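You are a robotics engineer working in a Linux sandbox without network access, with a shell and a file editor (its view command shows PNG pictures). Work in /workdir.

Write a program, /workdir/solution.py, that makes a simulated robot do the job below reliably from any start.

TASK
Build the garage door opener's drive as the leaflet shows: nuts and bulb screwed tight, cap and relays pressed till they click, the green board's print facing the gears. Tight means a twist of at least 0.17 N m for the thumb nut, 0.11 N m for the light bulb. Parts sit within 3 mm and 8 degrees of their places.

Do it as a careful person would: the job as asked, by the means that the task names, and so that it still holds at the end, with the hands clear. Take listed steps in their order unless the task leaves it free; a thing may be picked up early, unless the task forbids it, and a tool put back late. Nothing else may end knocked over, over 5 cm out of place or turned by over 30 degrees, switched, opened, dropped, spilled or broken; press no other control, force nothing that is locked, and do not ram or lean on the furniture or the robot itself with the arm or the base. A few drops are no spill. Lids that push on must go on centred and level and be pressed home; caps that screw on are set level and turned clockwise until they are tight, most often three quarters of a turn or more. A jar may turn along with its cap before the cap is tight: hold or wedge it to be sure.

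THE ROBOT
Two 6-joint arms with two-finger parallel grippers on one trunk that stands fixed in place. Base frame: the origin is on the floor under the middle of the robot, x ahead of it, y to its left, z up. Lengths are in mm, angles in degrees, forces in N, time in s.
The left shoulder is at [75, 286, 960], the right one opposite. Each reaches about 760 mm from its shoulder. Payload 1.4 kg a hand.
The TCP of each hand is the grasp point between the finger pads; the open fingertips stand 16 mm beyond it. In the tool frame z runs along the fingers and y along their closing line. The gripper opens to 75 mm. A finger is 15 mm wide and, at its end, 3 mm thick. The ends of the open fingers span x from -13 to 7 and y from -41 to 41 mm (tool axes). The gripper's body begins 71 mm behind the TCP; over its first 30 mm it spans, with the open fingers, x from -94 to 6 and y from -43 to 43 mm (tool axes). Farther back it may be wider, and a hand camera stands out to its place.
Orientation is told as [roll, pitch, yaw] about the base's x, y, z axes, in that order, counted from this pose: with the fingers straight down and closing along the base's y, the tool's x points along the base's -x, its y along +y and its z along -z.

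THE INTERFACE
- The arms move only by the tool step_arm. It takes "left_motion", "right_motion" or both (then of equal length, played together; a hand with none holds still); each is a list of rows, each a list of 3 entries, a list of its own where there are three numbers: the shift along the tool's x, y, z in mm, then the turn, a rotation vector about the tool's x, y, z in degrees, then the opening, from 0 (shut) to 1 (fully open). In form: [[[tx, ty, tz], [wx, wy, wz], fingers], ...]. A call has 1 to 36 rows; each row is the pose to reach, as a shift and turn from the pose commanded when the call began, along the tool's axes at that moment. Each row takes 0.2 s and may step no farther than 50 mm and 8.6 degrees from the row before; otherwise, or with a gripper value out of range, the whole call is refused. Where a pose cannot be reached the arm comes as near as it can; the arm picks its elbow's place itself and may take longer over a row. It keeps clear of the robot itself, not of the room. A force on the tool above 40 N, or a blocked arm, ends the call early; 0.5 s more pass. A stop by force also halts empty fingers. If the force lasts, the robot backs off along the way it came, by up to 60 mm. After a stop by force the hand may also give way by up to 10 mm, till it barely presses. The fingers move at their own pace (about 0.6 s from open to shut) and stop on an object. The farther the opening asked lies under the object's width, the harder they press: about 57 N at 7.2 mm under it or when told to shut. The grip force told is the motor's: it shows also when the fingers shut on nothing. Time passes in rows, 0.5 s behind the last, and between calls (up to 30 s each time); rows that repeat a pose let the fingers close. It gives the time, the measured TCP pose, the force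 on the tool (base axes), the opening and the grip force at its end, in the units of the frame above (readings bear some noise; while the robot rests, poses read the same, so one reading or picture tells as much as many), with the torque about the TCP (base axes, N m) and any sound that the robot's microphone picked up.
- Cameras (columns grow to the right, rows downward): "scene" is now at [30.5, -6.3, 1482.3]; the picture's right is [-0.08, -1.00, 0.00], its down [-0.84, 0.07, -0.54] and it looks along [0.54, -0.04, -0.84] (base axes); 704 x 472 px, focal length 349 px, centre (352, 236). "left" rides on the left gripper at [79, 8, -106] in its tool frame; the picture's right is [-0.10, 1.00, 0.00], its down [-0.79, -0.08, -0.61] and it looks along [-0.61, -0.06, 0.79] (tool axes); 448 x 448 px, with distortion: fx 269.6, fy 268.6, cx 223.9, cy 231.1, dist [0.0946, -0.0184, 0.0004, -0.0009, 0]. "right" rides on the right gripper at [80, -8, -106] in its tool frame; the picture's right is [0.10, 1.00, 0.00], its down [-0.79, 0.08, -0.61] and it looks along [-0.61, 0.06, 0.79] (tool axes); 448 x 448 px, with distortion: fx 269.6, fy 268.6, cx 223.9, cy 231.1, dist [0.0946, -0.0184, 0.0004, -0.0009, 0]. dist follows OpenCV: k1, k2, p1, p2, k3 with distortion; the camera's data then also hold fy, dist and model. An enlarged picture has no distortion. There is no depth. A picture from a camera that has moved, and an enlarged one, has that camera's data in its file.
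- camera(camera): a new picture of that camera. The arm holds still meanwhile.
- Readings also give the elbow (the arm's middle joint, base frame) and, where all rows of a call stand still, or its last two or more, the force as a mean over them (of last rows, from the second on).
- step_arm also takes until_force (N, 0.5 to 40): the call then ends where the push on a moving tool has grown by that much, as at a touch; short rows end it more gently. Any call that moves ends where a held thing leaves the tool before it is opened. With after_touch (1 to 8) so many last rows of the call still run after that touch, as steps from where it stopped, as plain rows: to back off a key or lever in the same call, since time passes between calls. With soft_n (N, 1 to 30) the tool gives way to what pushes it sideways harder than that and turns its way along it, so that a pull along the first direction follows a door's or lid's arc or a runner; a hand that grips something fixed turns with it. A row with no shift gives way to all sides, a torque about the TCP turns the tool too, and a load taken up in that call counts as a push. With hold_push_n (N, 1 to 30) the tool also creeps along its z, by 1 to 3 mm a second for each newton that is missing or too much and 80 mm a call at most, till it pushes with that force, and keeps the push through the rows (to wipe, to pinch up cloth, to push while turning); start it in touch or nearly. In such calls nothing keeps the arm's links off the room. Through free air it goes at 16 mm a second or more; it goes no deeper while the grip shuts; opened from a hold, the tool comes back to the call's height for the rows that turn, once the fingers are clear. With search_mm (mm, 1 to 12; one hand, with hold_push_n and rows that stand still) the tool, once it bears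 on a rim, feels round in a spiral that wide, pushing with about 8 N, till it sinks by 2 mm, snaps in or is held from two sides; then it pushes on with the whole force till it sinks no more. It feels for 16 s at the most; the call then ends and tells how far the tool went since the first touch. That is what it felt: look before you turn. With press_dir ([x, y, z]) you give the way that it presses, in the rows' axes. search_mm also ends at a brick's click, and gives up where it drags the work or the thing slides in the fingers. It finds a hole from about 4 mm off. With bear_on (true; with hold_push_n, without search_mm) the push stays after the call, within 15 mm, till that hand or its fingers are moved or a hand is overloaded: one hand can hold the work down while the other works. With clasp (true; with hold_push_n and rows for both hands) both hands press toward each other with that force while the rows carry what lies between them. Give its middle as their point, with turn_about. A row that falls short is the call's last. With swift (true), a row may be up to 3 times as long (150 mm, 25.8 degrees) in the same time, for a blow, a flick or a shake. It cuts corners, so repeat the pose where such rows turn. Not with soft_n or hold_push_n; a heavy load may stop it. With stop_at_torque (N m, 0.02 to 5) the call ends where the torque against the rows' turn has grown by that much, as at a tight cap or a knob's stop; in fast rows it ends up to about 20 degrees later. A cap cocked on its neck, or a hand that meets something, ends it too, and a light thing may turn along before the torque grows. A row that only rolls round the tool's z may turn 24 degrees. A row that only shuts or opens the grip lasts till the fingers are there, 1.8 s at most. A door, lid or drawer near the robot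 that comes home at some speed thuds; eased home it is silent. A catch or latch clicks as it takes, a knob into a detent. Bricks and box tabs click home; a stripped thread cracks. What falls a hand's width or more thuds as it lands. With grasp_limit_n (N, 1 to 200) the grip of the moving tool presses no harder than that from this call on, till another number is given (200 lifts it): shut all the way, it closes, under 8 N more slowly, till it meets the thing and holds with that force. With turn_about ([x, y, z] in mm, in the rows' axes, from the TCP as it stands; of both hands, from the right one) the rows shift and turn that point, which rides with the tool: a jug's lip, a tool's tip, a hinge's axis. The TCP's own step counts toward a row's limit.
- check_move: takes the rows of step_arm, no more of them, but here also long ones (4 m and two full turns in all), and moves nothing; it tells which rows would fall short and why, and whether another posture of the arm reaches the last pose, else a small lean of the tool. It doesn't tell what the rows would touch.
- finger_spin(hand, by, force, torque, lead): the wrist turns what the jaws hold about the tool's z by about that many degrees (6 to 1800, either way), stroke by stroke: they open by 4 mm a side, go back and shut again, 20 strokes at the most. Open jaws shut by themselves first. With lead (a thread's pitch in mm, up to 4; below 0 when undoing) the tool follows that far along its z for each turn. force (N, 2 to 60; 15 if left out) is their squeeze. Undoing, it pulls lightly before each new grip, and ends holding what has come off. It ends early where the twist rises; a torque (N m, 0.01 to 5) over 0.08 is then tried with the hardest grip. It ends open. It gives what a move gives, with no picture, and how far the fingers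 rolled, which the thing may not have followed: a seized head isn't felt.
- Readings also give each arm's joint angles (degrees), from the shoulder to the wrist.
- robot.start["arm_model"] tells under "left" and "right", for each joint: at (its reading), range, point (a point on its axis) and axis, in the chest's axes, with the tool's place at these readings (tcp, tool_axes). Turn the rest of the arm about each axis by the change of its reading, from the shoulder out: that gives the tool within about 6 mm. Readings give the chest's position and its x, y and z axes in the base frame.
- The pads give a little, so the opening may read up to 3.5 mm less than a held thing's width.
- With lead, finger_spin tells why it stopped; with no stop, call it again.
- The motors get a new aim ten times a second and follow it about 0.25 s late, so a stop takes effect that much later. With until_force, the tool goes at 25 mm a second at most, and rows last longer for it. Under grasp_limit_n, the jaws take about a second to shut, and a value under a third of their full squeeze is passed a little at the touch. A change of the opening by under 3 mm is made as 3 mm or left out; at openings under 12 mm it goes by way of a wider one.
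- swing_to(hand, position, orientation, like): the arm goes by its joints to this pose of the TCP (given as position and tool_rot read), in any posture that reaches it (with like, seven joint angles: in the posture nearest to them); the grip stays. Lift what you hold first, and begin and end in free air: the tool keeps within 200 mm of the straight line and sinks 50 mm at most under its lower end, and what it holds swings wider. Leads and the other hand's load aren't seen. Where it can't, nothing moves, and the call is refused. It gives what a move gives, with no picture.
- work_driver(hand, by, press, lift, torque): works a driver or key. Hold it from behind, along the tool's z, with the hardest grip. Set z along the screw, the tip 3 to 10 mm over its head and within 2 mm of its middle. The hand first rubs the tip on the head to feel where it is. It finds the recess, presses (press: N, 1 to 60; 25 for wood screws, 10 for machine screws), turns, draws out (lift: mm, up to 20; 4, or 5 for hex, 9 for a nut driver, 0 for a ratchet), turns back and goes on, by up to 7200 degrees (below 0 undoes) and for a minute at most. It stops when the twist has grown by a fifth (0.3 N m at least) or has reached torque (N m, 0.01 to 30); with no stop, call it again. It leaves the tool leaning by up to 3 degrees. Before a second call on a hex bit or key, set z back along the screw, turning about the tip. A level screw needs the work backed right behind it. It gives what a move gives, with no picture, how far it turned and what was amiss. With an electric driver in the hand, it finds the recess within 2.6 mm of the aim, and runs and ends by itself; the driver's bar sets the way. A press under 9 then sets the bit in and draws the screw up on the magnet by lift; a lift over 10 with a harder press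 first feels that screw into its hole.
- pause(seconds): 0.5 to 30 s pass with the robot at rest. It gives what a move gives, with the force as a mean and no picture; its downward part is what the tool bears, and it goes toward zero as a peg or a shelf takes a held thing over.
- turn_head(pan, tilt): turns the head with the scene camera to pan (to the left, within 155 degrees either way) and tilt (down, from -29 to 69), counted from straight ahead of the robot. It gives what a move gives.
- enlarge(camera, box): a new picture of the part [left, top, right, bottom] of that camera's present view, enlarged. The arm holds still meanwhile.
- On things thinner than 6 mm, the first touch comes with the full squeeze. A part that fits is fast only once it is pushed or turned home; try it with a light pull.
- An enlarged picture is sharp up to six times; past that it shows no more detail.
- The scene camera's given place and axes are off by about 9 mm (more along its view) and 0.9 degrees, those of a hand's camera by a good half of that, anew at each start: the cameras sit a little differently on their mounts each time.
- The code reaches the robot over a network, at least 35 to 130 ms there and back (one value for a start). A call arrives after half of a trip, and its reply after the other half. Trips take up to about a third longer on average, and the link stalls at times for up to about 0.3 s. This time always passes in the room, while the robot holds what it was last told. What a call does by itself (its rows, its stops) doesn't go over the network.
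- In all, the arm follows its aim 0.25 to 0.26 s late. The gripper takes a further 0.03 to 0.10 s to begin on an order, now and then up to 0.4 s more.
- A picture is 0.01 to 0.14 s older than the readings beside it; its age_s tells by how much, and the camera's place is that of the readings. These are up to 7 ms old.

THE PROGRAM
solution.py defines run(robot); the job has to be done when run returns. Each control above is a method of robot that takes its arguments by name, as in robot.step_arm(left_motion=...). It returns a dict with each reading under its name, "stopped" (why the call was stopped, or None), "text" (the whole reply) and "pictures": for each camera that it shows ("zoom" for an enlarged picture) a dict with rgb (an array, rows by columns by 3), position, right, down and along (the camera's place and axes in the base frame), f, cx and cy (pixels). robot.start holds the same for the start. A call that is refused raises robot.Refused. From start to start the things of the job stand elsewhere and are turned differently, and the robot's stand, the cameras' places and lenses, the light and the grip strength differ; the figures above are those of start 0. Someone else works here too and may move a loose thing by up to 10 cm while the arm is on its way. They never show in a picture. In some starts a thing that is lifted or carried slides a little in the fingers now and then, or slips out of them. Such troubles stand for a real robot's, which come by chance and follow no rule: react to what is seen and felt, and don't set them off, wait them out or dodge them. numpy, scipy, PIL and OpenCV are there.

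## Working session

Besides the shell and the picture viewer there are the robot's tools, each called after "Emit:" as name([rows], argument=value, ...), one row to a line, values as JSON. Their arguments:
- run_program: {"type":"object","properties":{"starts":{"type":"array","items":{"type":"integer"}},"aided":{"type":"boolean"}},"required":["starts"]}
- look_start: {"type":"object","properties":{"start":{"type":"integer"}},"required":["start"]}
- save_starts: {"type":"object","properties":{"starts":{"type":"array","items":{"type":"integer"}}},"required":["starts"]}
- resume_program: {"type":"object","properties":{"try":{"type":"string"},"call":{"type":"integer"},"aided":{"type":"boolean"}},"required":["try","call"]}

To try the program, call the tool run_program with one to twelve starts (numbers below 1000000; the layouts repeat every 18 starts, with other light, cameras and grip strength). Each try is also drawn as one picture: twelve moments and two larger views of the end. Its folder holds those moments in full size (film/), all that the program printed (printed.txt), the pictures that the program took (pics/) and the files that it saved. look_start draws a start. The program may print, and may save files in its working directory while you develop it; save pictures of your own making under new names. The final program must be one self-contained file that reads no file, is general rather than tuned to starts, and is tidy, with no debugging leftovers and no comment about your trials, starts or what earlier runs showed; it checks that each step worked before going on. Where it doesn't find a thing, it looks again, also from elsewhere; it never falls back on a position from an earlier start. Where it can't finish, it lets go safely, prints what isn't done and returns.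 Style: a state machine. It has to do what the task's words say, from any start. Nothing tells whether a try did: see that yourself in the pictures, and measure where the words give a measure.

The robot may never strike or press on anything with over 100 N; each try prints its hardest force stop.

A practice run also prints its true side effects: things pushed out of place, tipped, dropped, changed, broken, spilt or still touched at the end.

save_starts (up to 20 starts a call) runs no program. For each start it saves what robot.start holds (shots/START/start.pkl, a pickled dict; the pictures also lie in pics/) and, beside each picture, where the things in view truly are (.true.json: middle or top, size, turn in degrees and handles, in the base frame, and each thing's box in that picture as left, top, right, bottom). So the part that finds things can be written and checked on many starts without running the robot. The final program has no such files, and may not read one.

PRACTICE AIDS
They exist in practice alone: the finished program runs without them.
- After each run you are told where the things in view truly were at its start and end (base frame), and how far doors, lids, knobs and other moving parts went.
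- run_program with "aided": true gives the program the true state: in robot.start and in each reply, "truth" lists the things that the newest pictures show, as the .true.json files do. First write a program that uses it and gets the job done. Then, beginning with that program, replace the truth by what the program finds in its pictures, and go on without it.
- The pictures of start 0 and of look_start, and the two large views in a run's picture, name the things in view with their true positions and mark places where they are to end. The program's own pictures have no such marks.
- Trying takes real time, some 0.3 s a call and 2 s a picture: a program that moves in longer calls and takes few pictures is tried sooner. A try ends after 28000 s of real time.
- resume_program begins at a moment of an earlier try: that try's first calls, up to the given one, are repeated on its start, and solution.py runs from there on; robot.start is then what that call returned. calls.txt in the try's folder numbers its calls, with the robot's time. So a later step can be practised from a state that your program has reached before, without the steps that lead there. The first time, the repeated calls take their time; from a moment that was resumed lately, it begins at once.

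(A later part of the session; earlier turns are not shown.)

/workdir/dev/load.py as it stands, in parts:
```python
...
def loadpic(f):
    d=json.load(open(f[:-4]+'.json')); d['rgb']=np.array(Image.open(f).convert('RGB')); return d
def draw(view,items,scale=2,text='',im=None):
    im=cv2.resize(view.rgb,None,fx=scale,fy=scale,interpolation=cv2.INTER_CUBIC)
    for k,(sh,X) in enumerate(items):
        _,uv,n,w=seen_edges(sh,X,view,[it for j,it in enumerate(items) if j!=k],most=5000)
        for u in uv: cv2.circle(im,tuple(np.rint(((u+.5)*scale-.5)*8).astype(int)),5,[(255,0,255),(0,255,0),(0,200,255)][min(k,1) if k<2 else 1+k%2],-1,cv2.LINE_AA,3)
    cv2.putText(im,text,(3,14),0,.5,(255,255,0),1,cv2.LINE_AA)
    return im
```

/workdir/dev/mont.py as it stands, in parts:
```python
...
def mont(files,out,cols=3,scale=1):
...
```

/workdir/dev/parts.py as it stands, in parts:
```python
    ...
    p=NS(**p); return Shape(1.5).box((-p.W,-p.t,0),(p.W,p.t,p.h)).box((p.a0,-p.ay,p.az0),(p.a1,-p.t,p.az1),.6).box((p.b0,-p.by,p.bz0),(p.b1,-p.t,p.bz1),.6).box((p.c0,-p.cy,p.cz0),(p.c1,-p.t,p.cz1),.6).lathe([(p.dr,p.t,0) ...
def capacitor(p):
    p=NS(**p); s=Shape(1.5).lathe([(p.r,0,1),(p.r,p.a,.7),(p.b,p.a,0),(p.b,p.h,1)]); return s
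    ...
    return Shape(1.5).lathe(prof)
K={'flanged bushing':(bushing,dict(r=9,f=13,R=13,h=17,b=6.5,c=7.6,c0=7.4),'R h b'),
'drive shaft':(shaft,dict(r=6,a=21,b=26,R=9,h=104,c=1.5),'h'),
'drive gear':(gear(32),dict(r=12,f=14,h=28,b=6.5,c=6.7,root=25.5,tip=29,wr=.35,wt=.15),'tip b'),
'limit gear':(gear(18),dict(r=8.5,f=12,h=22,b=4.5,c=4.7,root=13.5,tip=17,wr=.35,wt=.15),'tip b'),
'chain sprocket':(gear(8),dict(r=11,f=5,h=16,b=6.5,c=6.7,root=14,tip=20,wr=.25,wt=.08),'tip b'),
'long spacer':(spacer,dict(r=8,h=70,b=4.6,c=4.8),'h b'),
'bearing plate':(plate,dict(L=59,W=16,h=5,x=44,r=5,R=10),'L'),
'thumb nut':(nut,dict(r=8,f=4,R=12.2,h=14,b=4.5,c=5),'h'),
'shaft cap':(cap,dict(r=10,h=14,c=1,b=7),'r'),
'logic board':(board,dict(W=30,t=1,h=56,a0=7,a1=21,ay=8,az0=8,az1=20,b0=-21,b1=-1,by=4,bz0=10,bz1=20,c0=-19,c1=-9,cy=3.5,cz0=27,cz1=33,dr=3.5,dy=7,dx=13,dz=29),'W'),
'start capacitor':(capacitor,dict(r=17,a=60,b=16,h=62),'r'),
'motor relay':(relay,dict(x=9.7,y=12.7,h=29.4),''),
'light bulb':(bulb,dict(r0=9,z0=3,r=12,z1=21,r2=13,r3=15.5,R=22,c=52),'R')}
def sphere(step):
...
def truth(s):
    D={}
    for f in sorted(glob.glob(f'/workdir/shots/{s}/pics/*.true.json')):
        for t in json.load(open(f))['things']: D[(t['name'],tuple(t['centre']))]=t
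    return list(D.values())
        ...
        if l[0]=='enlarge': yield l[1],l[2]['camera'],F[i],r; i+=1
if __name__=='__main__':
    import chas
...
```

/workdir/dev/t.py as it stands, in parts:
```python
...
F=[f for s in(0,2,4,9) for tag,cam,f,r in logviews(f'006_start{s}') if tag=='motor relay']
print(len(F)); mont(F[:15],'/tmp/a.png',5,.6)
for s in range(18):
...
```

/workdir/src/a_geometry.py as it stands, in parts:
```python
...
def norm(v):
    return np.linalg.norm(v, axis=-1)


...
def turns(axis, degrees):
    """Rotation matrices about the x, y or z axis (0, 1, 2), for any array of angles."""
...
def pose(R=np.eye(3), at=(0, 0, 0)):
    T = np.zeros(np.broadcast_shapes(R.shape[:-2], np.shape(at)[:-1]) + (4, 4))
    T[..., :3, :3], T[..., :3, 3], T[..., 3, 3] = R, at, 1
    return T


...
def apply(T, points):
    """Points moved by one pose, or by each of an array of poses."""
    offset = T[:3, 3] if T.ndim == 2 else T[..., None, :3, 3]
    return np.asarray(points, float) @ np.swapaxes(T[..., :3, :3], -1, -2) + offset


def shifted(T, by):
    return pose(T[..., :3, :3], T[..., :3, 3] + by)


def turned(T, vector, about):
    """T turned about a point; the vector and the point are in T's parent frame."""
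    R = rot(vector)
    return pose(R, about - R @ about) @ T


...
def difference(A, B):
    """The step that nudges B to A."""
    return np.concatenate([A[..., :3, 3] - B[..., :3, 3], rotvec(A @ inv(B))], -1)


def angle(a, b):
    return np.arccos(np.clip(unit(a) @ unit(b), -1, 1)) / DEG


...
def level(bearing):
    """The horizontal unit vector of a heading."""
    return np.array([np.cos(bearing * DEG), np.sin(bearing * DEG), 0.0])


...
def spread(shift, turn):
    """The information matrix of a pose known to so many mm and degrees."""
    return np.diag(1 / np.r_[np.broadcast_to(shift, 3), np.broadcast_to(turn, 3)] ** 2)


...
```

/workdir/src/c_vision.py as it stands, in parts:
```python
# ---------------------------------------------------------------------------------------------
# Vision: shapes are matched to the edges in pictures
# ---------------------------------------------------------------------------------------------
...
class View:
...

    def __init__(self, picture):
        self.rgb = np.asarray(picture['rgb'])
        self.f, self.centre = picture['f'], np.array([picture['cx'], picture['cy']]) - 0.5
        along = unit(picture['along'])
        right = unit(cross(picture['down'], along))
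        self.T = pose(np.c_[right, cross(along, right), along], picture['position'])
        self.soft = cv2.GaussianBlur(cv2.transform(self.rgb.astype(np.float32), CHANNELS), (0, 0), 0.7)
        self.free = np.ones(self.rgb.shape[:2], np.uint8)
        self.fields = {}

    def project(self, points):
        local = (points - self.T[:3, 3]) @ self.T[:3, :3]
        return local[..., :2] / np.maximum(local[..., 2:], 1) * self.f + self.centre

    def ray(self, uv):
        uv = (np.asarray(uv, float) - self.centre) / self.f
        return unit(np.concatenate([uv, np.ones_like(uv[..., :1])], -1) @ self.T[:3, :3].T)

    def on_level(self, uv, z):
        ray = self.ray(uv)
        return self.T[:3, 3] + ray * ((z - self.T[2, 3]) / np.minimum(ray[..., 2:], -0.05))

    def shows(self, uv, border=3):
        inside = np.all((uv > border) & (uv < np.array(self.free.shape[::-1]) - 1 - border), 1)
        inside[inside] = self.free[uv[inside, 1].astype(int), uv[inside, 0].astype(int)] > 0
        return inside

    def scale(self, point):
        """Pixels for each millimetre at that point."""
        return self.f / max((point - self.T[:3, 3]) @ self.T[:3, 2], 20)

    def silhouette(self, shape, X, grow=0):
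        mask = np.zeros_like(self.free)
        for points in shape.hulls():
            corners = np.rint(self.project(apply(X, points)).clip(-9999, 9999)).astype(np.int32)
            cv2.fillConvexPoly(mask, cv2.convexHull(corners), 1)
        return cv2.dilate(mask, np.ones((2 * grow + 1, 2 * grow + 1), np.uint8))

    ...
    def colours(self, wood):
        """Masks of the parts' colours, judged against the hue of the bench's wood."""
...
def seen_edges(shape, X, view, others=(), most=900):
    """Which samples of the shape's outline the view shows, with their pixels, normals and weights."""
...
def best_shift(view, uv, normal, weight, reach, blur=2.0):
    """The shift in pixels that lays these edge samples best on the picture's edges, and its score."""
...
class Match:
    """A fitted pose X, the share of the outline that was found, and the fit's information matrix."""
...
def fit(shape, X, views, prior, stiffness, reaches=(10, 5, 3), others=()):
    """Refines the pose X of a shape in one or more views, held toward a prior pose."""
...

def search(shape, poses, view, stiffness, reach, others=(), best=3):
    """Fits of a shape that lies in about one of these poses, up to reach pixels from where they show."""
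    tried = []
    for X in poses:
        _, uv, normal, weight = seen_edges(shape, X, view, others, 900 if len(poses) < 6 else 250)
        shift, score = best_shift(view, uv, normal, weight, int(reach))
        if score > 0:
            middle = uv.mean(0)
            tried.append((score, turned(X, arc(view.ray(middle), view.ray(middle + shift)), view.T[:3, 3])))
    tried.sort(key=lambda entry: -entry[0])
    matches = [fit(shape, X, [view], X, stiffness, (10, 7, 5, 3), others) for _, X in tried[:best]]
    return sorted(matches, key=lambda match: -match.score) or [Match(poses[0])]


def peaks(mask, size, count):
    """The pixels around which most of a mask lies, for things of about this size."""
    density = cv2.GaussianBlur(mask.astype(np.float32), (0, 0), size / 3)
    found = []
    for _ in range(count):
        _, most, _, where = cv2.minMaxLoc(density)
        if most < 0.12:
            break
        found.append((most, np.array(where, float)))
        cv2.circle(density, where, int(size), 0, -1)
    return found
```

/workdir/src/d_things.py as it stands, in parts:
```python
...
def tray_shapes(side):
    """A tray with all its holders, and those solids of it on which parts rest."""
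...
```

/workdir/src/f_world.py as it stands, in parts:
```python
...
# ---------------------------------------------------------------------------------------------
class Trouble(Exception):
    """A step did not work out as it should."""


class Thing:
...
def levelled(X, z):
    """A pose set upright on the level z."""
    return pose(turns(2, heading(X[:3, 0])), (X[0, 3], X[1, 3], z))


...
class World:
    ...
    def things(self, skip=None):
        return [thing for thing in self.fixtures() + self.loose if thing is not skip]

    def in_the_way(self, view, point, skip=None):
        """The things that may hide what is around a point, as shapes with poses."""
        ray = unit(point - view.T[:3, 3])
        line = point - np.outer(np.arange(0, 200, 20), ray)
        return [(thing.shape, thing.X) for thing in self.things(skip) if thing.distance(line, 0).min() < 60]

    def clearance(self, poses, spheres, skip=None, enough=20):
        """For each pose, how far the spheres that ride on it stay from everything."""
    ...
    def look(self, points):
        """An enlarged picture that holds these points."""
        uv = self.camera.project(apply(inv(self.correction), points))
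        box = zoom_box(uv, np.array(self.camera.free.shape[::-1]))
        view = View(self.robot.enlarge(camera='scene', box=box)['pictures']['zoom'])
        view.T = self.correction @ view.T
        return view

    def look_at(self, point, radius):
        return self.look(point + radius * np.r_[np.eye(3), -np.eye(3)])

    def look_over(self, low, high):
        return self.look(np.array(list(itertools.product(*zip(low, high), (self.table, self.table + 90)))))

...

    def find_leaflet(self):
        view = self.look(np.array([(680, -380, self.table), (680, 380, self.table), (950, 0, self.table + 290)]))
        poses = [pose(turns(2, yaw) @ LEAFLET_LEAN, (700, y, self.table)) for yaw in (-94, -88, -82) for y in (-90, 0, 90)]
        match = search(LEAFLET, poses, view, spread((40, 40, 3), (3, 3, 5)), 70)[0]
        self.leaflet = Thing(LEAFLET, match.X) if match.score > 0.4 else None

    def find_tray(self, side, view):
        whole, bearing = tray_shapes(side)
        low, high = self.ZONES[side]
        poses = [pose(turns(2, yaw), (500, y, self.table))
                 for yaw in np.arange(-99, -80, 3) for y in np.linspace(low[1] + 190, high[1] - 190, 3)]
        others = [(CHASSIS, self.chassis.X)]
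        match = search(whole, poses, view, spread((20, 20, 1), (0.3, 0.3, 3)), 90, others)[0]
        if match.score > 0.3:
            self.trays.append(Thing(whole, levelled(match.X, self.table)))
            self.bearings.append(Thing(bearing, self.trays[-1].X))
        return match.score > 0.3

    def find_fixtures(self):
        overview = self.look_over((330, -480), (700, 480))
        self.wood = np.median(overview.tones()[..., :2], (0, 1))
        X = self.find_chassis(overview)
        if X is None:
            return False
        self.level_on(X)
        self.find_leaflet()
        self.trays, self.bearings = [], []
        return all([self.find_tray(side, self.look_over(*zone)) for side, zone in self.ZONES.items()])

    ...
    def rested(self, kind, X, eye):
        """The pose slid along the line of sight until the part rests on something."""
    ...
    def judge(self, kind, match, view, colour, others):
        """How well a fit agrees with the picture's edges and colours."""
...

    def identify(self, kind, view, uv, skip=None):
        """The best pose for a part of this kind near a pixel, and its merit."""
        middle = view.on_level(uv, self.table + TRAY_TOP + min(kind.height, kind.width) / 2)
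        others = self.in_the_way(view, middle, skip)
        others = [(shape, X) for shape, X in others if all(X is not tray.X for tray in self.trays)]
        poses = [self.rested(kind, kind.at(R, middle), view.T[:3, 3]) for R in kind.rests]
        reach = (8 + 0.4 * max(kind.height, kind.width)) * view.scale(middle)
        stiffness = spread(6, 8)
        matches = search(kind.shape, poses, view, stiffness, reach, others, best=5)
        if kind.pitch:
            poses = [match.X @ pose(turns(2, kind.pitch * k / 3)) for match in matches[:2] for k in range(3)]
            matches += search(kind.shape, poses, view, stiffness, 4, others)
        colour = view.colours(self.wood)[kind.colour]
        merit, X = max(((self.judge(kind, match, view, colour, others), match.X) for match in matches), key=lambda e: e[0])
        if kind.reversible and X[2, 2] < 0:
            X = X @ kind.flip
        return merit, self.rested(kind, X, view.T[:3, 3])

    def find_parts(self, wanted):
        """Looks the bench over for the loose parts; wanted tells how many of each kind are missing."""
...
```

```bash
cd /workdir/dev; cat > fake.py <<'E'
from parts import *
class Fake:
    def __init__(s,run):
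        P=[loadpic(f) for f in sorted(glob.glob(f'/workdir/runs/{run}/pics/*.png')) if ('scene' in f or 'zoom' in f) and '000_' not in f]
        s.base=[p for p in P if p['rgb'].shape[1]==704 and p['cx']==352 and p['cy']==236][0]
        s.P=sorted([p for p in P if p['rgb'].shape[1]==704],key=lambda p:p['f'])
    def turn_head(s,**k): pass
    def camera(s,camera): return {'pictures':{'scene':s.base}}
    def enlarge(s,camera,box):
        k=704/(box[2]-box[0]); f=s.base['f']*k; c=(np.array([352,236])-box[:2])*k; out=np.zeros((472,704,3),np.uint8)
        for p in s.P:
            a=f/p['f']; im=p['rgb'] if a>.8 else cv2.GaussianBlur(p['rgb'],(0,0),.35/a)
            M=np.array([[a,0,c[0]-.5-a*(p['cx']-.5)],[0,a,c[1]-.5-a*(p['cy']-.5)]])
            m=cv2.warpAffine(np.ones((472,704),np.uint8),M,(704,472),flags=cv2.INTER_NEAREST); m=cv2.erode(m,np.ones((5,5)))>0
            out[m]=cv2.warpAffine(im,M,(704,472),flags=cv2.INTER_CUBIC,borderMode=cv2.BORDER_REPLICATE)[m]
        return {'pictures':{'zoom':{**s.base,'rgb':out,'f':f,'cx':c[0],'cy':c[1]}}}
NAMES={'bushing':'flanged bushing','shaft':'drive shaft','sprocket':'chain sprocket','spacer':'long spacer','plate':'bearing plate','cap':'shaft cap','board':'logic board','capacitor':'start capacitor','relay':'motor relay','bulb':'light bulb'}
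def report(W,s,quiet=True):
    T=truth(s%18); ch=[t for t in T if t['name']=='opener chassis'][0]; C=pose(turns(2,ch['yaw']),ch['centre'][:2]+[740]); fix=C@inv(W.chassis.X); out=[]
    for th in W.loose:
        c=apply(fix@th.X,th.kind.middle); L=[t for t in T if t['name']==NAMES.get(th.kind.name,th.kind.name)]; tilt=angle(th.X[:3,2],EZ)
        t=min(L,key=lambda t:norm(c-t['centre']),default=None)
        if t is None or norm(c-t['centre'])>30: out.append(f'{th.kind.name}? {c.round()} t{tilt:.0f}'); continue
        d=c-t['centre']; dt=tilt-t.get('tilt',0)
        if not quiet or norm(d)>6 or abs(dt)>8: out.append(f'{th.kind.name} d{d.round()} t{tilt:.0f}/{t.get("tilt",0)}')
    print(s,len(W.loose),'chassis',difference(W.chassis.X,C).round(1)[[0,1,2,5]],'; '.join(out))
def show(W,views):
    return [draw(v,[(t.shape,t.X) for t in W.things()],1) for v in views]
if __name__=='__main__':
    ims=[]
    for run in sys.argv[1:]:
        t=time.process_time(); W=World(Fake(run)); W.turn_head(0,57); ok=W.find_fixtures(); t1=time.process_time()
        W.find_parts({k:k.count for k in KINDS}); print(ok,W.leaflet is not None,round(t1-t,1),round(time.process_time()-t1,1),end=' '); report(W,int(run.split('start')[1]))
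        ims+=show(W,[W.look_over(*z) for z in W.ZONES.values()])
    mont(ims,'/tmp/a.png',2,1)
E
export OMP_NUM_THREADS=1; python fake.py 008_start1 008_start4
```

```text
plate [np.float64(1.17)]
board [np.float64(1.03)]
relay [np.float64(1.24)]
relay [np.float64(1.24)]
cap [np.float64(1.32)]
limit gear [np.float64(1.1)]
bushing [np.float64(1.07)]
bushing [np.float64(1.17)]
drive gear [np.float64(0.04), np.float64(-0.05), np.float64(0.04), np.float64(-0.06), np.float64(-0.05), np.float64(1.05), np.float64(0.8)]
bulb [np.float64(0.11), np.float64(0.02), np.float64(0.13), np.float64(0.12), np.float64(0.11), np.float64(0.93), np.float64(0.61)]
capacitor [np.float64(0.08), np.float64(-0.04), np.float64(-0.07), np.float64(-0.07), np.float64(-0.06), np.float64(0.64), np.float64(0.31)]
spacer [np.float64(0.81), np.float64(1.26)]
spacer [np.float64(0.81), np.float64(1.26)]
sprocket [np.float64(0.74), np.float64(0.77), np.float64(0.86), np.float64(0.75), np.float64(0.86), np.float64(0.68), np.float64(0.59)]
shaft [np.float64(0.36), np.float64(-0.04), np.float64(-0.0), np.float64(0.37), np.float64(0.01), np.float64(0.99), np.float64(0.9)]
thumb nut [np.float64(0.01), np.float64(0.01), np.float64(0.16), np.float64(0.09), np.float64(0.07), np.float64(1.02), np.float64(0.88)]
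thumb nut [np.float64(0.01), np.float64(0.01), np.float64(0.16), np.float64(0.09), np.float64(0.07), np.float64(0.88), np.float64(1.05)]
True True 2.9 25.5 1 17 chassis [ -1.7  -0.7 -12.9   0.4] cap d[-4. -1.  1.] t10/0; bulb? [540. -14. 762.] t94; capacitor? [436. 624. 762.] t82; spacer? [592. 405. 787.] t0; spacer? [594. 333. 787.] t0; sprocket d[-8.  4.  8.] t27/0; shaft d[ 5.  1. -1.] t12/0; thumb nut? [655. -13. 751.] t50; thumb nut? [655.   2. 751.] t51
plate [np.float64(0.43), np.float64(1.17)]
board [np.float64(1.11)]
relay [np.float64(1.27)]
relay [np.float64(1.3)]
cap [np.float64(1.34)]
limit gear [np.float64(1.16)]
bushing [np.float64(1.02), np.float64(1.18)]
bushing [np.float64(1.02), np.float64(1.02)]
drive gear [np.float64(0.43), np.float64(0.09), np.float64(0.04), np.float64(0.08), np.float64(0.28), np.float64(1.08)]
bulb [np.float64(0.22), np.float64(0.29), np.float64(0.3), np.float64(0.26), np.float64(0.39), np.float64(0.75), np.float64(0.7)]
capacitor [np.float64(0.35), np.float64(0.26), np.float64(0.27), np.float64(0.26), np.float64(0.26), np.float64(0.49), np.float64(0.52)]
spacer [np.float64(0.63), np.float64(0.67), np.float64(0.62), np.float64(0.82), np.float64(1.3)]
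spacer [np.float64(0.63), np.float64(0.67), np.float64(0.62), np.float64(0.82), np.float64(1.29)]
sprocket [np.float64(1.23)]
shaft [np.float64(0.4), np.float64(0.35), np.float64(0.4), np.float64(0.38), np.float64(0.37), np.float64(1.07)]
thumb nut [np.float64(0.17), np.float64(0.13), np.float64(0.0), np.float64(-0.01), np.float64(0.17), np.float64(0.58), np.float64(0.75)]
thumb nut [np.float64(0.17), np.float64(0.13), np.float64(0.0), np.float64(-0.01), np.float64(0.17), np.float64(0.58), np.float64(0.64)]
True True 2.8 24.6 4 16 chassis [-5.1 -8.6  4.3  0.2] relay? [ 490. -195.  762.] t90; cap d[-5.  0.  1.] t11/0; bushing d[-2. -3.  4.] t141/74; bulb? [456. 573. 767.] t60; shaft d[ 4.  1. -0.] t11/0; thumb nut? [419. 572. 751.] t46; thumb nut? [566. 648. 753.] t100
```

View /tmp/a.png

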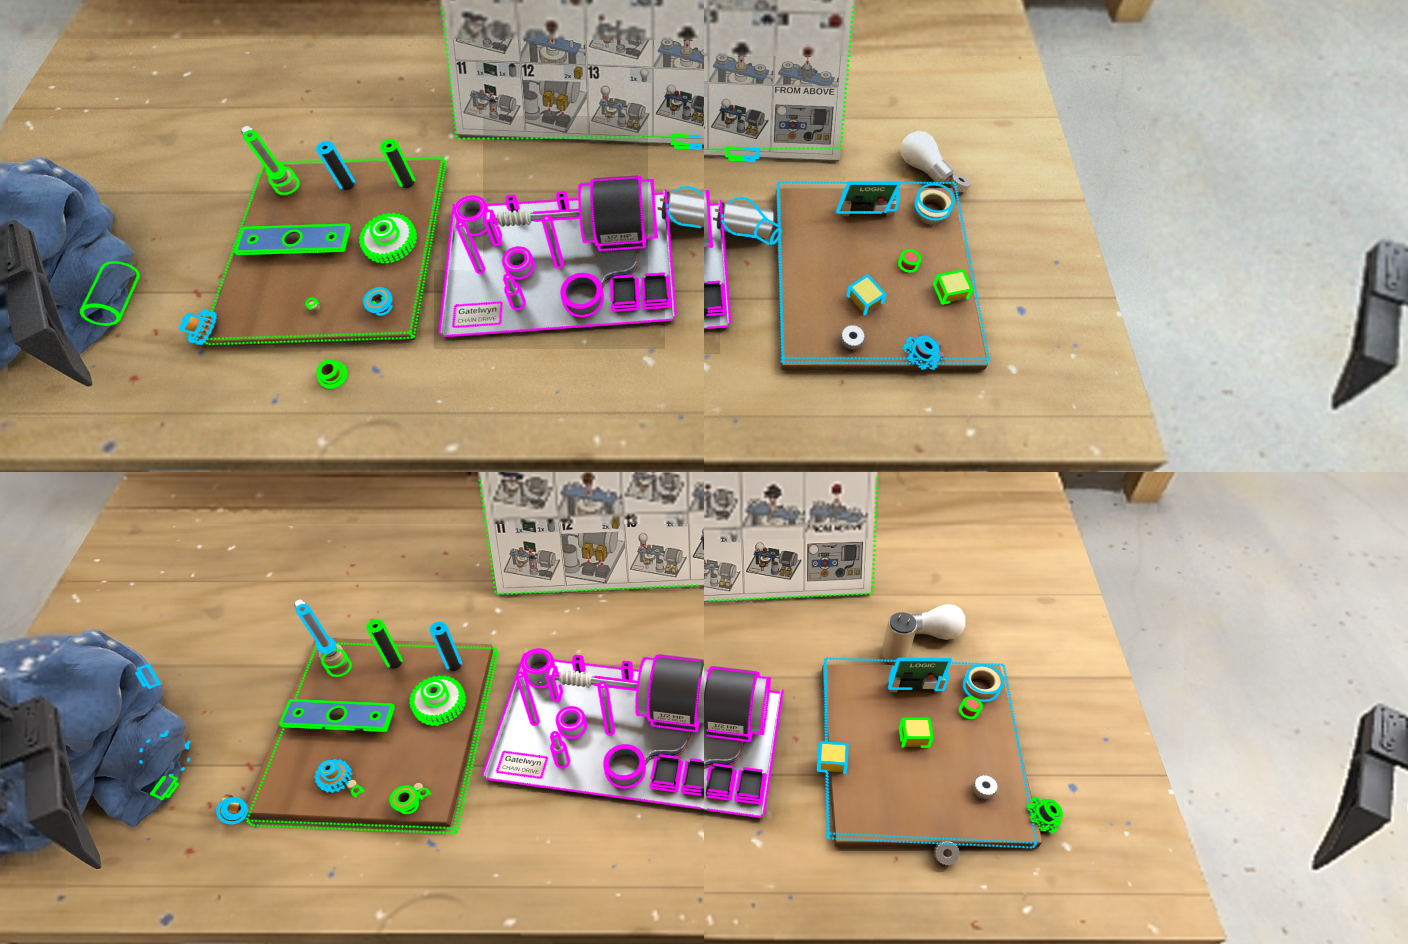

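```bash
cd /workdir; python - <<'E'
s=open('src/c_vision.py').read()
s=s.replace('''def peaks(''','''def polished(shape, match, view, stiffness, shifts, others=()):
    """The best of the fits that start from a match and from these shifts of it."""
    starts = [shifted(match.X, shift) for shift in shifts]
    return max([match] + [fit(shape, X, [view], X, stiffness, (5, 4, 3), others) for X in starts], key=lambda m: m.score)


def peaks(''')
open('src/c_vision.py','w').write(s)
s=open('src/f_world.py').read()
a=s.index("    def find_leaflet"); b=s.index("    def find_fixtures")
s=s[:a]+'''    def find_leaflet(self):
        view = self.look(np.array([(680, -380, self.table), (680, 380, self.table), (950, 0, self.table + 290)]))
        poses = [pose(turns(2, yaw) @ LEAFLET_LEAN, (700, y, self.table)) for yaw in (-94, -88, -82) for y in (-90, 0, 90)]
        stiffness = spread((40, 40, 3), (3, 3, 5))
        match = polished(LEAFLET, search(LEAFLET, poses, view, stiffness, 70)[0], view, stiffness, 10 * AROUND)
        self.leaflet = Thing(LEAFLET, match.X) if match.score > 0.4 else None

    def find_tray(self, side, view):
        whole, bearing = tray_shapes(side)
        low, high = self.ZONES[side]
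        poses = [pose(turns(2, yaw), (500, y, self.table))
                 for yaw in np.arange(-99, -80, 3) for y in np.linspace(low[1] + 190, high[1] - 190, 3)]
        others, stiffness = [(CHASSIS, self.chassis.X)], spread((20, 20, 4), (0.4, 0.4, 3))
        match = search(whole, poses, view, stiffness, 90, others)[0]
        view = self.look(apply(match.X, list(itertools.product((-125, 125), (-135, 135), (0, 30)))))
        match = search(whole, [match.X], view, stiffness, 15, others)[0]
        match = polished(whole, match, view, stiffness, 6 * AROUND, others)
        print('tray', side, round(match.score, 2), match.X[:3, 3], match.X[:3, 2])
        if match.score > 0.3:
            self.trays.append(Thing(whole, levelled(match.X, match.X[2, 3])))
            self.bearings.append(Thing(bearing, self.trays[-1].X))
        return match.score > 0.3

'''+s[b:]
a=s.index("    def identify")
s=s[:a]+'''    def identify(self, kind, view, middle, skip=None):
        """The best pose for a part of this kind that shows near a point, and its merit."""
        others = [(shape, X) for shape, X in self.in_the_way(view, middle, skip)
                  if all(X is not tray.X for tray in self.trays)]
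        eye, loosely = view.T[:3, 3], spread(6, 8)
        poses = [self.rested(kind, kind.at(R, middle), eye) for R in kind.rests]
        reach = (8 + 0.4 * max(kind.height, kind.width)) * view.scale(middle)
        matches = search(kind.shape, poses, view, loosely, reach, others, best=6)
        spins = pose(turns(2, np.arange(3) * kind.pitch / 3))[:3 if kind.pitch else 1]
        if kind.pitch:
            matches += search(kind.shape, [m.X @ spin for m in matches[:2] for spin in spins], view, loosely, 4, others)
        colour = view.colours(self.wood)[kind.colour]
        found = [(self.judge(kind, match, view, colour, others), match.X) for match in matches]
        X = max(found, key=lambda entry: entry[0])[1]
        if abs(X[2, 2]) > 0.8:
            X = turned(X, arc(X[:3, 2], EZ * X[2, 2]), apply(X, kind.middle))
            match = search(kind.shape, list(self.rested(kind, X, eye) @ spins), view, spread(6, (0.3, 0.3, 8)), 8, others)[0]
            found.append((self.judge(kind, match, view, colour, others) + 0.05, match.X))
        merit, X = max(found, key=lambda entry: entry[0])
        if kind.reversible and X[2, 2] < 0:
            X = X @ kind.flip
        return merit, self.rested(kind, X, eye)

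    def unexplained(self, view, zone):
        """Masks of the colours within a zone, without whatever is far larger than a part."""
        masks = view.colours(self.wood)
        ground = view.on_level(np.dstack(np.indices(view.free.shape)[::-1]), self.table + 20)[..., :2]
        inside = np.all((ground > zone[0]) & (ground < np.add(zone[1], (60, 0))), 2)
        size = int(70 * view.scale(self.chassis.middle))
        disc = [cv2.getStructuringElement(cv2.MORPH_ELLIPSE, (size + more, size + more)) for more in (0, size // 3)]
        large = cv2.morphologyEx(np.uint8(masks['light'] | masks['dark'] | masks['blue']), cv2.MORPH_CLOSE, np.ones((3, 3)))
        inside &= cv2.dilate(cv2.erode(large, disc[0]), disc[1]) == 0
        return {colour: mask & inside for colour, mask in masks.items()}

    def seeds(self, kind, views, masks):
        """Points where a part of this kind may be, the likeliest first."""
        seeds = []
        for view, mask in zip(views, masks):
            fresh = mask[kind.colour].copy()
            for thing in self.things():
                if thing not in self.trays:
                    fresh &= view.silhouette(thing.shape, thing.X, 2) == 0
            size = np.sqrt(kind.width * max(kind.height, kind.width / 3)) * view.scale(self.chassis.middle)
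            height = self.table + TRAY_TOP + min(kind.height, kind.width) / 2
            seeds += [(density, view.on_level(uv, height)) for density, uv in peaks(fresh, size, 6)]
        return [point for _, point in sorted(seeds, key=lambda seed: -seed[0])]

    def find_parts(self, wanted):
        """Looks the bench over for the loose parts; wanted tells how many of each kind are missing."""
        views = [self.look_over(*zone) for zone in self.ZONES.values()]
        masks = [self.unexplained(view, zone) for view, zone in zip(views, self.ZONES.values())]
        close = []
        for kind in KINDS:
            for _ in range(wanted.get(kind, 0)):
                found = []
                for point in self.seeds(kind, views, masks)[:8]:
                    view = next((v for v in close if v.shows(v.project(point[None]), 65 * v.scale(point))[0]), None)
                    if view is None:
                        view = self.look_at(point, 60)
                        close.append(view)
                    found.append(self.identify(kind, view, point))
                    if found[-1][0] > 1.05:
                        break
                merit, X = max(found, key=lambda entry: entry[0], default=(0, None))
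                if merit < 1: print('   ', kind.name, np.array([f[0] for f in found]))
                if merit > 0.6:
                    self.loose.append(Thing(kind.shape, X, kind))
'''
s=s.replace('''class Trouble''','''AROUND = np.array([level(bearing) for bearing in range(0, 360, 45)])


class Trouble''')
open('src/f_world.py','w').write(s)
E
cd dev; export OMP_NUM_THREADS=1; sed -i 's#mont(ims,./tmp/a.png.,2,1)#mont(ims,"/tmp/a%s.png"%sys.argv[1][-1],2,1)#' fake.py; (python fake.py 008_start{1,4,0,2} > /tmp/o1 &  python fake.py 008_start{3,5,6,7,8} > /tmp/o2; wait); cat /tmp/o1 /tmp/o2
```

```text
tray left 0.63 [505.04 402.73 725.87] [ 0. -0.  1.]
tray right 0.6 [ 482.71 -158.05  722.38] [ 0.03 -0.    1.  ]
    board [0.97]
    drive gear [1.   0.52 0.48 0.52 0.45 0.38 0.44 0.42]
    capacitor [0.78 0.81 0.42 0.64 0.47 0.45 0.63 0.84]
    sprocket [0.97 0.61 0.97 0.96 0.48]
    thumb nut [0.49 0.61 0.48 0.49 0.49 0.57 0.6  0.54]
True True 3.4 34.1 1 17 chassis [ -1.7  -0.7 -12.9   0.4] board d[ 4. -2. -5.] t0/1; capacitor? [702. -23. 759.] t87; spacer? [593. 406. 786.] t0; spacer? [595. 334. 785.] t0; shaft d[ 7.  3. -2.] t4/0; thumb nut? [564. -40. 752.] t94
tray left 0.7 [495.46 353.56 742.4 ] [ 0.   -0.01  1.  ]
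tray right 0.53 [ 474.32 -212.93  742.13] [0.01 0.04 1.  ]
    board [0.97]
    bulb [0.92 0.33 0.3  0.61 0.85]
    capacitor [0.31 0.48 0.45]
True True 3.3 23.8 4 16 chassis [-5.1 -8.6  4.3  0.2] relay? [ 491. -196.  760.] t88; bushing d[-3. -6. 10.] t74/74; bulb? [ 650. -241.  769.] t54; shaft d[ 7.  3. -2.] t4/0
tray left 0.7 [478.11 270.1  734.05] [ 0. -0.  1.]
tray right 0.7 [ 476.7  -307.06  733.24] [ 0. -0.  1.]
    board [0.93]
    drive gear [0.92 0.37 0.33 0.3  0.35 0.35 0.39 0.91]
    capacitor [0.41 0.34 0.96 0.38]
True True 3.2 23.7 0 17 chassis [-1.9  4.6 -4.9  0.5] cap d[-4.  1.  3.] t43/0; bulb? [ 666. -431.  759.] t79; spacer? [566. 193. 786.] t0; shaft d[ 5.  2. -1.] t4/0
tray left 0.53 [550.74 220.19 740.16] [-0.03  0.02  1.  ]
tray right 0.44 [ 538.51 -351.85  729.82] [-0.04 -0.05  1.  ]
    bulb [0.88 0.76 0.38 0.36 0.42 0.36 0.69 0.47]
    capacitor [0.3  0.34 0.45 0.43 0.65 0.35 0.33 0.45]
    thumb nut [0.47 0.4  0.76 0.44 0.44 0.47 0.43 0.43]
True True 3.2 29.3 2 17 chassis [ 7.2  4.5 -1.9 -0.4] board d[12. -4. -8.] t0/1; relay d[ 8. -6. -8.] t89/90; relay? [ 582. -384.  754.] t88; bulb? [ 663. -470.  762.] t70; capacitor? [265. 357. 765.] t180; sprocket d[ 7. -6. -8.] t0/0; thumb nut d[ 6. -4. -8.] t0/0; thumb nut d[-3. -2. -1.] t153/90
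tray left 0.65 [524.13 254.69 723.42] [0. 0. 1.]
tray right 0.67 [ 512.74 -302.32  724.66] [ 0. -0.  1.]
    board [0.96]
    relay [0.85 0.36]
    drive gear [0.94 0.4  0.42 0.3  0.33 0.36 0.53 0.55]
    capacitor [0.39 0.29 0.88 0.26]
    sprocket [0.98 0.98 0.97 0.97 0.97]
True True 3.3 26.0 3 17 chassis [-12.8   3.6 -14.5  -0.9] relay? [ 507. -183.  757.] t105; bulb? [ 708. -384.  758.] t77; shaft d[ 5.  3. -2.] t3/0
tray left 0.47 [540.54 162.37 745.37] [-0.05  0.02  1.  ]
tray right 0.54 [ 543.38 -404.93  745.11] [-0.02 -0.01  1.  ]
    board [0.97]
    bulb [0.89 0.54 0.8  0.77 0.49 0.66 0.54 0.48]
    capacitor [0.35 0.6  0.61 0.39 0.9  0.3  0.42 0.28]
True True 3.4 29.4 5 17 chassis [13.9 -1.9  2.3  0.5] relay? [ 542. -323.  765.] t89; bulb? [ 654. -515.  772.] t73; sprocket d[-6.  3.  4.] t26/26; thumb nut d[-5.  3.  6.] t48/49
tray left 0.48 [535.61 267.24 737.32] [-0.04  0.02  1.  ]
tray right 0.62 [ 538.69 -299.06  736.98] [-0.02 -0.02  1.  ]
    board [0.95]
    drive gear [0.95 0.36 0.44 0.56 0.35 0.3  0.38 0.33]
True True 3.3 33.3 6 17 chassis [ 8.5  3.3 -6.4 -0.7] plate d[-4. -1.  4.] t0/0; limit gear d[-5. -2.  4.] t0/0; bushing d[-4. -1.  4.] t0/0; bulb? [ 739. -351.  766.] t64; spacer? [610. 265. 790.] t0
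tray left 0.5 [529.76 157.55 734.24] [-0.04  0.02  1.  ]
tray right 0.56 [ 525.43 -411.3   734.21] [-0.03 -0.01  1.  ]
    board [0.91]
    relay [0.92]
    drive gear [0.93 0.38 0.31 0.38 0.34 0.38 0.35 0.57]
    bulb [0.88 0.65 0.51 0.63 0.46 0.46 0.5 ]
    capacitor [0.35 0.45 0.42 0.91 0.46 0.36]
True True 3.1 29.4 7 17 chassis [ 0.5 -7.1 -7.5 -0.6] relay? [ 429. -325.  764.] t88; bulb? [ 616. -482.  790.] t0
tray left 0.53 [539.89 208.14 745.19] [-0.04 -0.    1.  ]
tray right 0.49 [ 529.35 -359.46  752.98] [-0.03 -0.03  1.  ]
    bulb [0.94 0.73 0.72 0.81 0.49 0.33 0.49 0.4 ]
True True 3.2 30.6 8 17 chassis [ 9.5 -7.1  5.6 -0.6] board d[-2.  3.  7.] t1/1; relay? [ 423. -355.  770.] t91; relay d[-6.  2.  8.] t92/90; cap d[-5.  4.  7.] t5/0; bulb? [ 649. -459.  776.] t72; sprocket d[-5.  4.  7.] t0/0; thumb nut d[-5.  2.  7.] t0/0; thumb nut d[-5.  2.  7.] t0/0
```

```bash
cd /workdir/dev; export OMP_NUM_THREADS=1; cat > t.py <<'E'
from fake import *
ims=[]
for run in('008_start2','008_start8','008_start0'):
    W=World(Fake(run)); W.turn_head(0,57); W.find_fixtures()
    for t in W.trays:
        v=W.look(apply(t.X, list(itertools.product((-125, 125), (-135, 135), (0, 30))))); im=v.rgb.copy()
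        _,uv,n,w=seen_edges(t.shape,t.X,v)
        for u in uv[::2]: cv2.circle(im,tuple(np.rint(u*8).astype(int)),4,(0,255,255),-1,cv2.LINE_AA,3)
        ims.append(im)
mont(ims,'/tmp/a.png',2,1)
E
python t.py
```

```text
tray left 0.53 [550.74 220.19 740.16] [-0.03  0.02  1.  ]
tray right 0.44 [ 538.51 -351.85  729.82] [-0.04 -0.05  1.  ]
tray left 0.53 [539.89 208.14 745.19] [-0.04 -0.    1.  ]
tray right 0.49 [ 529.35 -359.46  752.98] [-0.03 -0.03  1.  ]
tray left 0.7 [478.11 270.1  734.05] [ 0. -0.  1.]
tray right 0.7 [ 476.7  -307.06  733.24] [ 0. -0.  1.]
```

View /tmp/a.png

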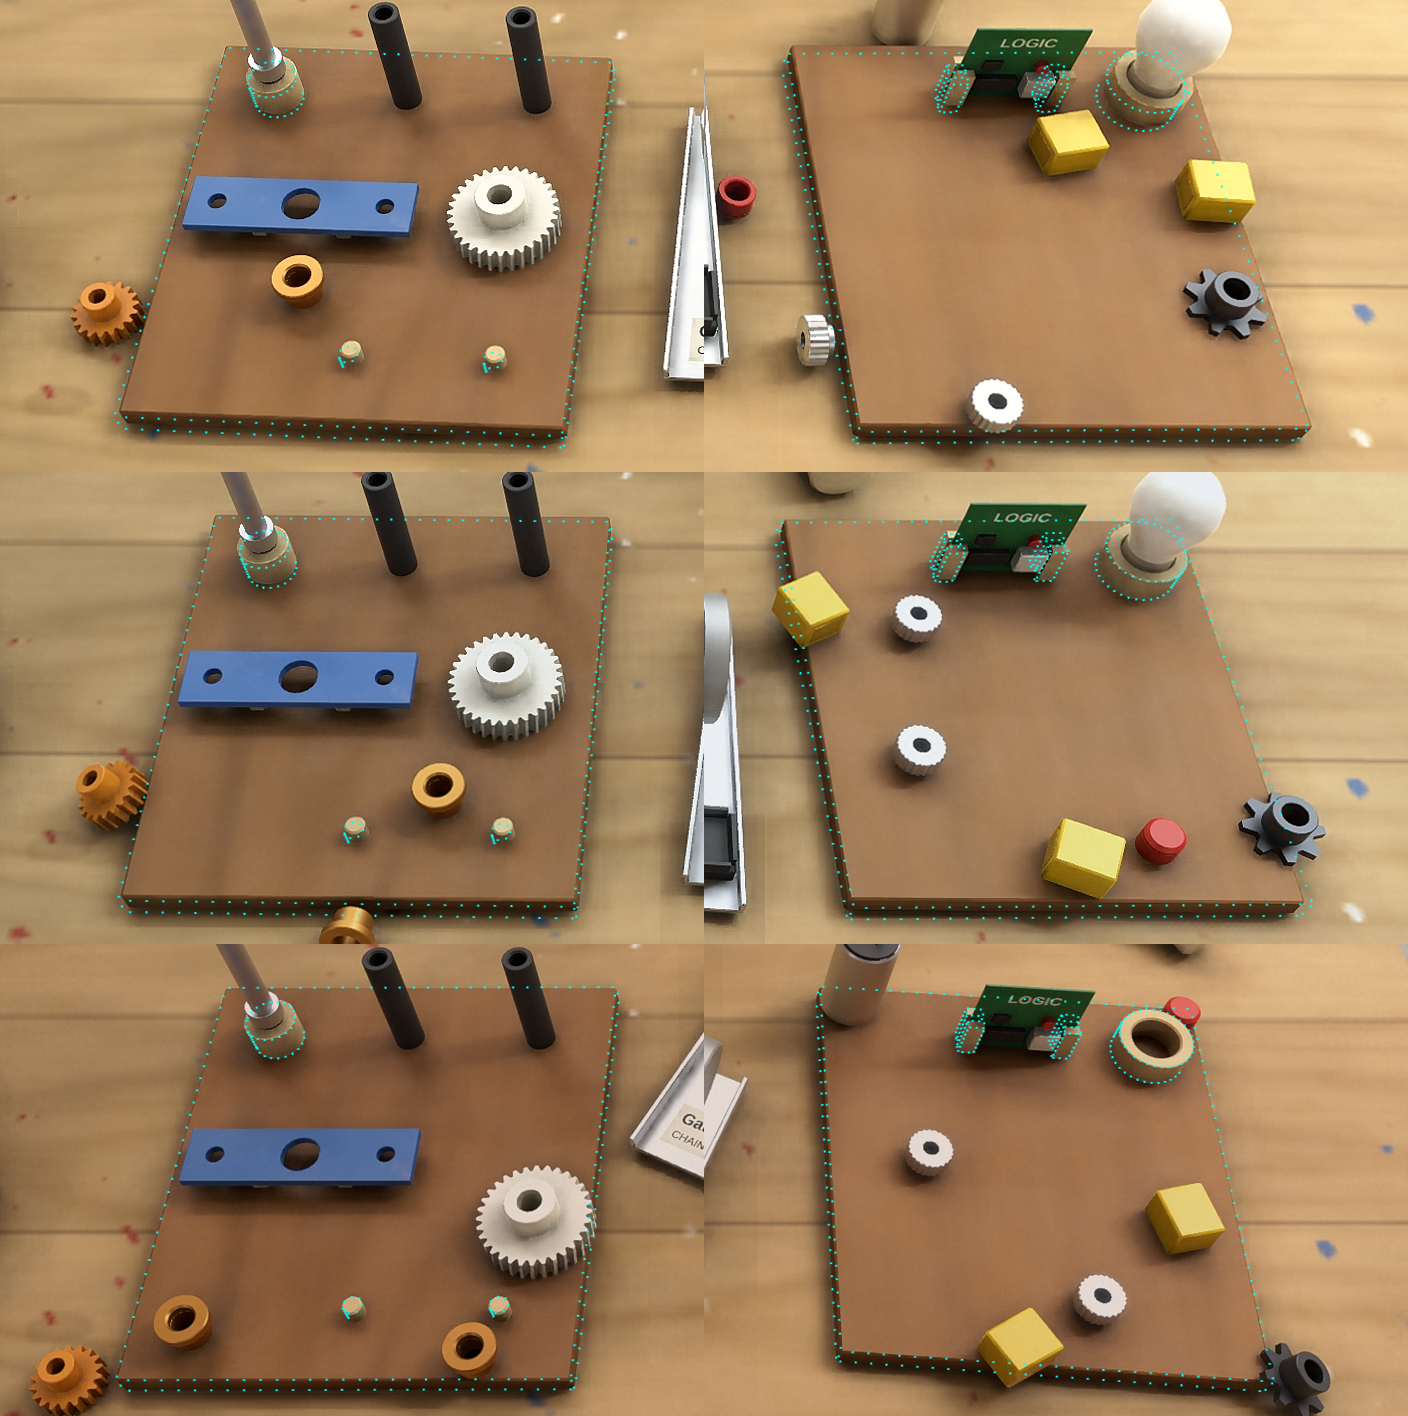

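```bash
cd /workdir; python - <<'E'
s=open('src/c_vision.py').read()
a=s.index("def search("); b=s.index("def polished")
s=s[:a]+'''def roughly(shape, poses, view, reach, others=()):
    """Scores and poses, the best first, after moving each by up to reach pixels onto the picture's edges.
    In the scene camera they slide along the bench; in a hand's they turn, as it is the hand that is off."""
    tried = []
    for X in poses:
        _, uv, normal, weight = seen_edges(shape, X, view, others, 900 if len(poses) < 6 else 250)
        shift, score = best_shift(view, uv, normal, weight, int(reach))
        if score > 0:
            ends = uv.mean(0) + [0 * shift, shift]
            if view.steady:
                tried.append((score, shifted(X, np.subtract(*view.on_level(ends[::-1], X[2, 3])))))
            else:
                tried.append((score, turned(X, arc(*view.ray(ends)), view.T[:3, 3])))
    return sorted(tried, key=lambda entry: -entry[0])


def search(shape, poses, view, stiffness, reach, others=(), best=3):
    """Fits, the best first, of a shape that lies in about one of these poses."""
    matches = [fit(shape, X, [view], X, stiffness, (10, 7, 5, 3), others)
               for _, X in roughly(shape, poses, view, reach, others)[:best]]
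    return sorted(matches, key=lambda match: -match.score) or [Match(poses[0])]


'''+s[b:]
s=s.replace("""    def __init__(self, picture):
        self.rgb = np.asarray(picture['rgb'])""","""    def __init__(self, picture, steady=True):
        self.rgb, self.steady = np.asarray(picture['rgb']), steady""")
open('src/c_vision.py','w').write(s)
s=open('src/f_world.py').read()
s=s.replace("spread((20, 20, 4), (0.4, 0.4, 3))","spread((20, 20, 0.5), (0.05, 0.05, 3))")
s=s.replace("""        match = polished(whole, match, view, stiffness, 6 * AROUND, others)
""","""        match = polished(whole, match, view, stiffness, 6 * AROUND, others)
        match = fit(whole, match.X, [view], match.X, spread((5, 5, 2), (0.1, 0.1, 1)), (3, 3), others)
""")
a=s.index("    def seeds"); b=s.index("    def find_parts")
s=s[:a]+'''    def seeds(self, kind, views, masks):
        """Points where a part of this kind may be: by its colour, and tall ones by their edges too."""
        by_colour, by_edges = [], []
        for view, mask, (low, high) in zip(views, masks, self.ZONES.values()):
            fresh = mask[kind.colour].copy()
            for thing in self.things():
                if thing not in self.trays:
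                    fresh &= view.silhouette(thing.shape, thing.X, 2) == 0
            scale = view.scale(self.chassis.middle)
            size = np.sqrt(kind.width * max(kind.height, kind.width / 3)) * scale
            height = self.table + TRAY_TOP + min(kind.height, kind.width) / 2
            by_colour += [(density, view.on_level(uv, height)) for density, uv in peaks(fresh, size, 6)]
            if kind.height > 60:
                grid = itertools.product(*(np.arange(a + 45, b, 90) for a, b in zip(low, high)))
                for score, X in roughly(kind.shape, [pose(at=(*at, self.table)) for at in grid], view, 50 * scale):
                    middle = apply(X, kind.middle)
                    if self.clearance(pose(at=[middle]), np.zeros((1, 4)))[0] > 8:
                        by_edges.append((score, middle))
        by_colour, by_edges = ([point for _, point in sorted(seeds, key=lambda seed: -seed[0])] for seeds in (by_colour, by_edges))
        return by_colour[:2] + by_edges[:2] + by_colour[2:6] + by_edges[2:4]

'''+s[b:]
s=s.replace("self.seeds(kind, views, masks)[:8]:","self.seeds(kind, views, masks):").replace("found[-1][0] > 1.05:","found[-1][0] > 0.9:")
s=s.replace("for more in (0, size // 3)]","for more in (0, size // 6)]").replace("if merit < 1: print","if merit < .85: print")
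open('src/f_world.py','w').write(s)
E
cd dev; export OMP_NUM_THREADS=1; (python fake.py 008_start{1,4,0,2} > /tmp/o1 &  python fake.py 008_start{3,5,6,7,8} > /tmp/o2; wait); cat /tmp/o1 /tmp/o2 | sed 's/spacer? \[[^]]*\] t0;*//g'
```

```text
tray left 0.64 [504.88 402.58 726.15] [ 0. -0.  1.]
tray right 0.75 [ 480.13 -157.77  723.25] [ 0. -0.  1.]
    thumb nut [0.47 0.47 0.6  0.6  0.6  0.69]
True True 3.5 21.9 1 17 chassis [ -1.7  -0.7 -12.9   0.4] capacitor? [424. 109. 778.] t26;   shaft? [508.  26. 792.] t0; thumb nut? [613. 498. 763.] t85
tray left 0.69 [494.97 353.15 743.23] [ 0. -0.  1.]
tray right 0.68 [ 474.68 -214.35  742.28] [ 0. -0.  1.]
True True 3.5 21.8 4 17 chassis [-5.1 -8.6  4.3  0.2] relay? [ 490. -196.  761.] t88; bushing d[-3. -6. 11.] t74/74; bulb? [ 650. -241.  769.] t54; shaft? [479. -25. 790.] t19
tray left 0.7 [478.2  270.11 733.93] [ 0. -0.  1.]
tray right 0.7 [ 477.01 -307.25  732.73] [ 0. -0.  1.]
True True 3.3 22.3 0 17 chassis [-1.9  4.6 -4.9  0.5] cap d[-3. -0.  2.] t44/0; bulb? [ 666. -431.  759.] t79;  shaft d[ 6.  2. -2.] t4/0
tray left 0.72 [556.3  220.86 737.31] [ 0. -0.  1.]
tray right 0.66 [ 537.65 -351.85  736.6 ] [ 0. -0.  1.]
    thumb nut [0.39 0.47 0.37 0.36 0.39 0.75]
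True True 3.5 29.7 2 17 chassis [ 7.2  4.5 -1.9 -0.4] board d[ 7. -1. -2.] t0/1; relay? [ 577. -380.  761.] t88; bulb? [460. -85. 777.] t0; capacitor? [486.  35. 760.] t84; thumb nut d[-5. -1.  2.] t153/90
tray left 0.66 [523.13 254.51 724.89] [ 0. -0.  1.]
tray right 0.67 [ 513.03 -302.49  724.22] [ 0. -0.  1.]
True True 3.5 22.2 3 17 chassis [-12.8   3.6 -14.5  -0.9] relay? [ 507. -183.  756.] t105; bulb? [ 708. -384.  758.] t77
tray left 0.67 [549.53 162.79 741.28] [ 0. -0.  1.]
tray right 0.64 [ 549.07 -407.59  740.31] [ 0. -0.  1.]
True True 3.5 22.9 5 17 chassis [13.9 -1.9  2.3  0.5] relay? [ 545. -325.  760.] t89; bulb? [ 465. -137.  768.] t57; capacitor? [573. -30. 765.] t180; shaft d[ 7.  1. -1.] t3/0
tray left 0.67 [540.51 268.83 732.99] [ 0. -0.  1.]
tray right 0.71 [ 544.03 -300.88  732.17] [ 0. -0.  1.]
True True 3.2 18.6 6 17 chassis [ 8.5  3.3 -6.4 -0.7] board d[ 6. -0. -2.] t0/1; bulb? [ 739. -351.  766.] t64; 
tray left 0.69 [533.18 158.2  731.15] [ 0. -0.  1.]
tray right 0.64 [ 531.24 -414.04  729.31] [0. 0. 1.]
True True 3.5 25.5 7 17 chassis [ 0.5 -7.1 -7.5 -0.6] board d[ 8. -1. -3.] t1/1; relay? [ 431. -328.  759.] t88; bulb? [ 434. -118.  767.] t58
tray left 0.69 [544.11 208.28 743.76] [ 0. -0.  1.]
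tray right 0.62 [ 537.4  -364.07  744.15] [ 0. -0.  1.]
True True 3.4 19.1 8 17 chassis [ 9.5 -7.1  5.6 -0.6] relay? [ 428. -359.  761.] t88; bulb? [ 616. -436.  787.] t1
```

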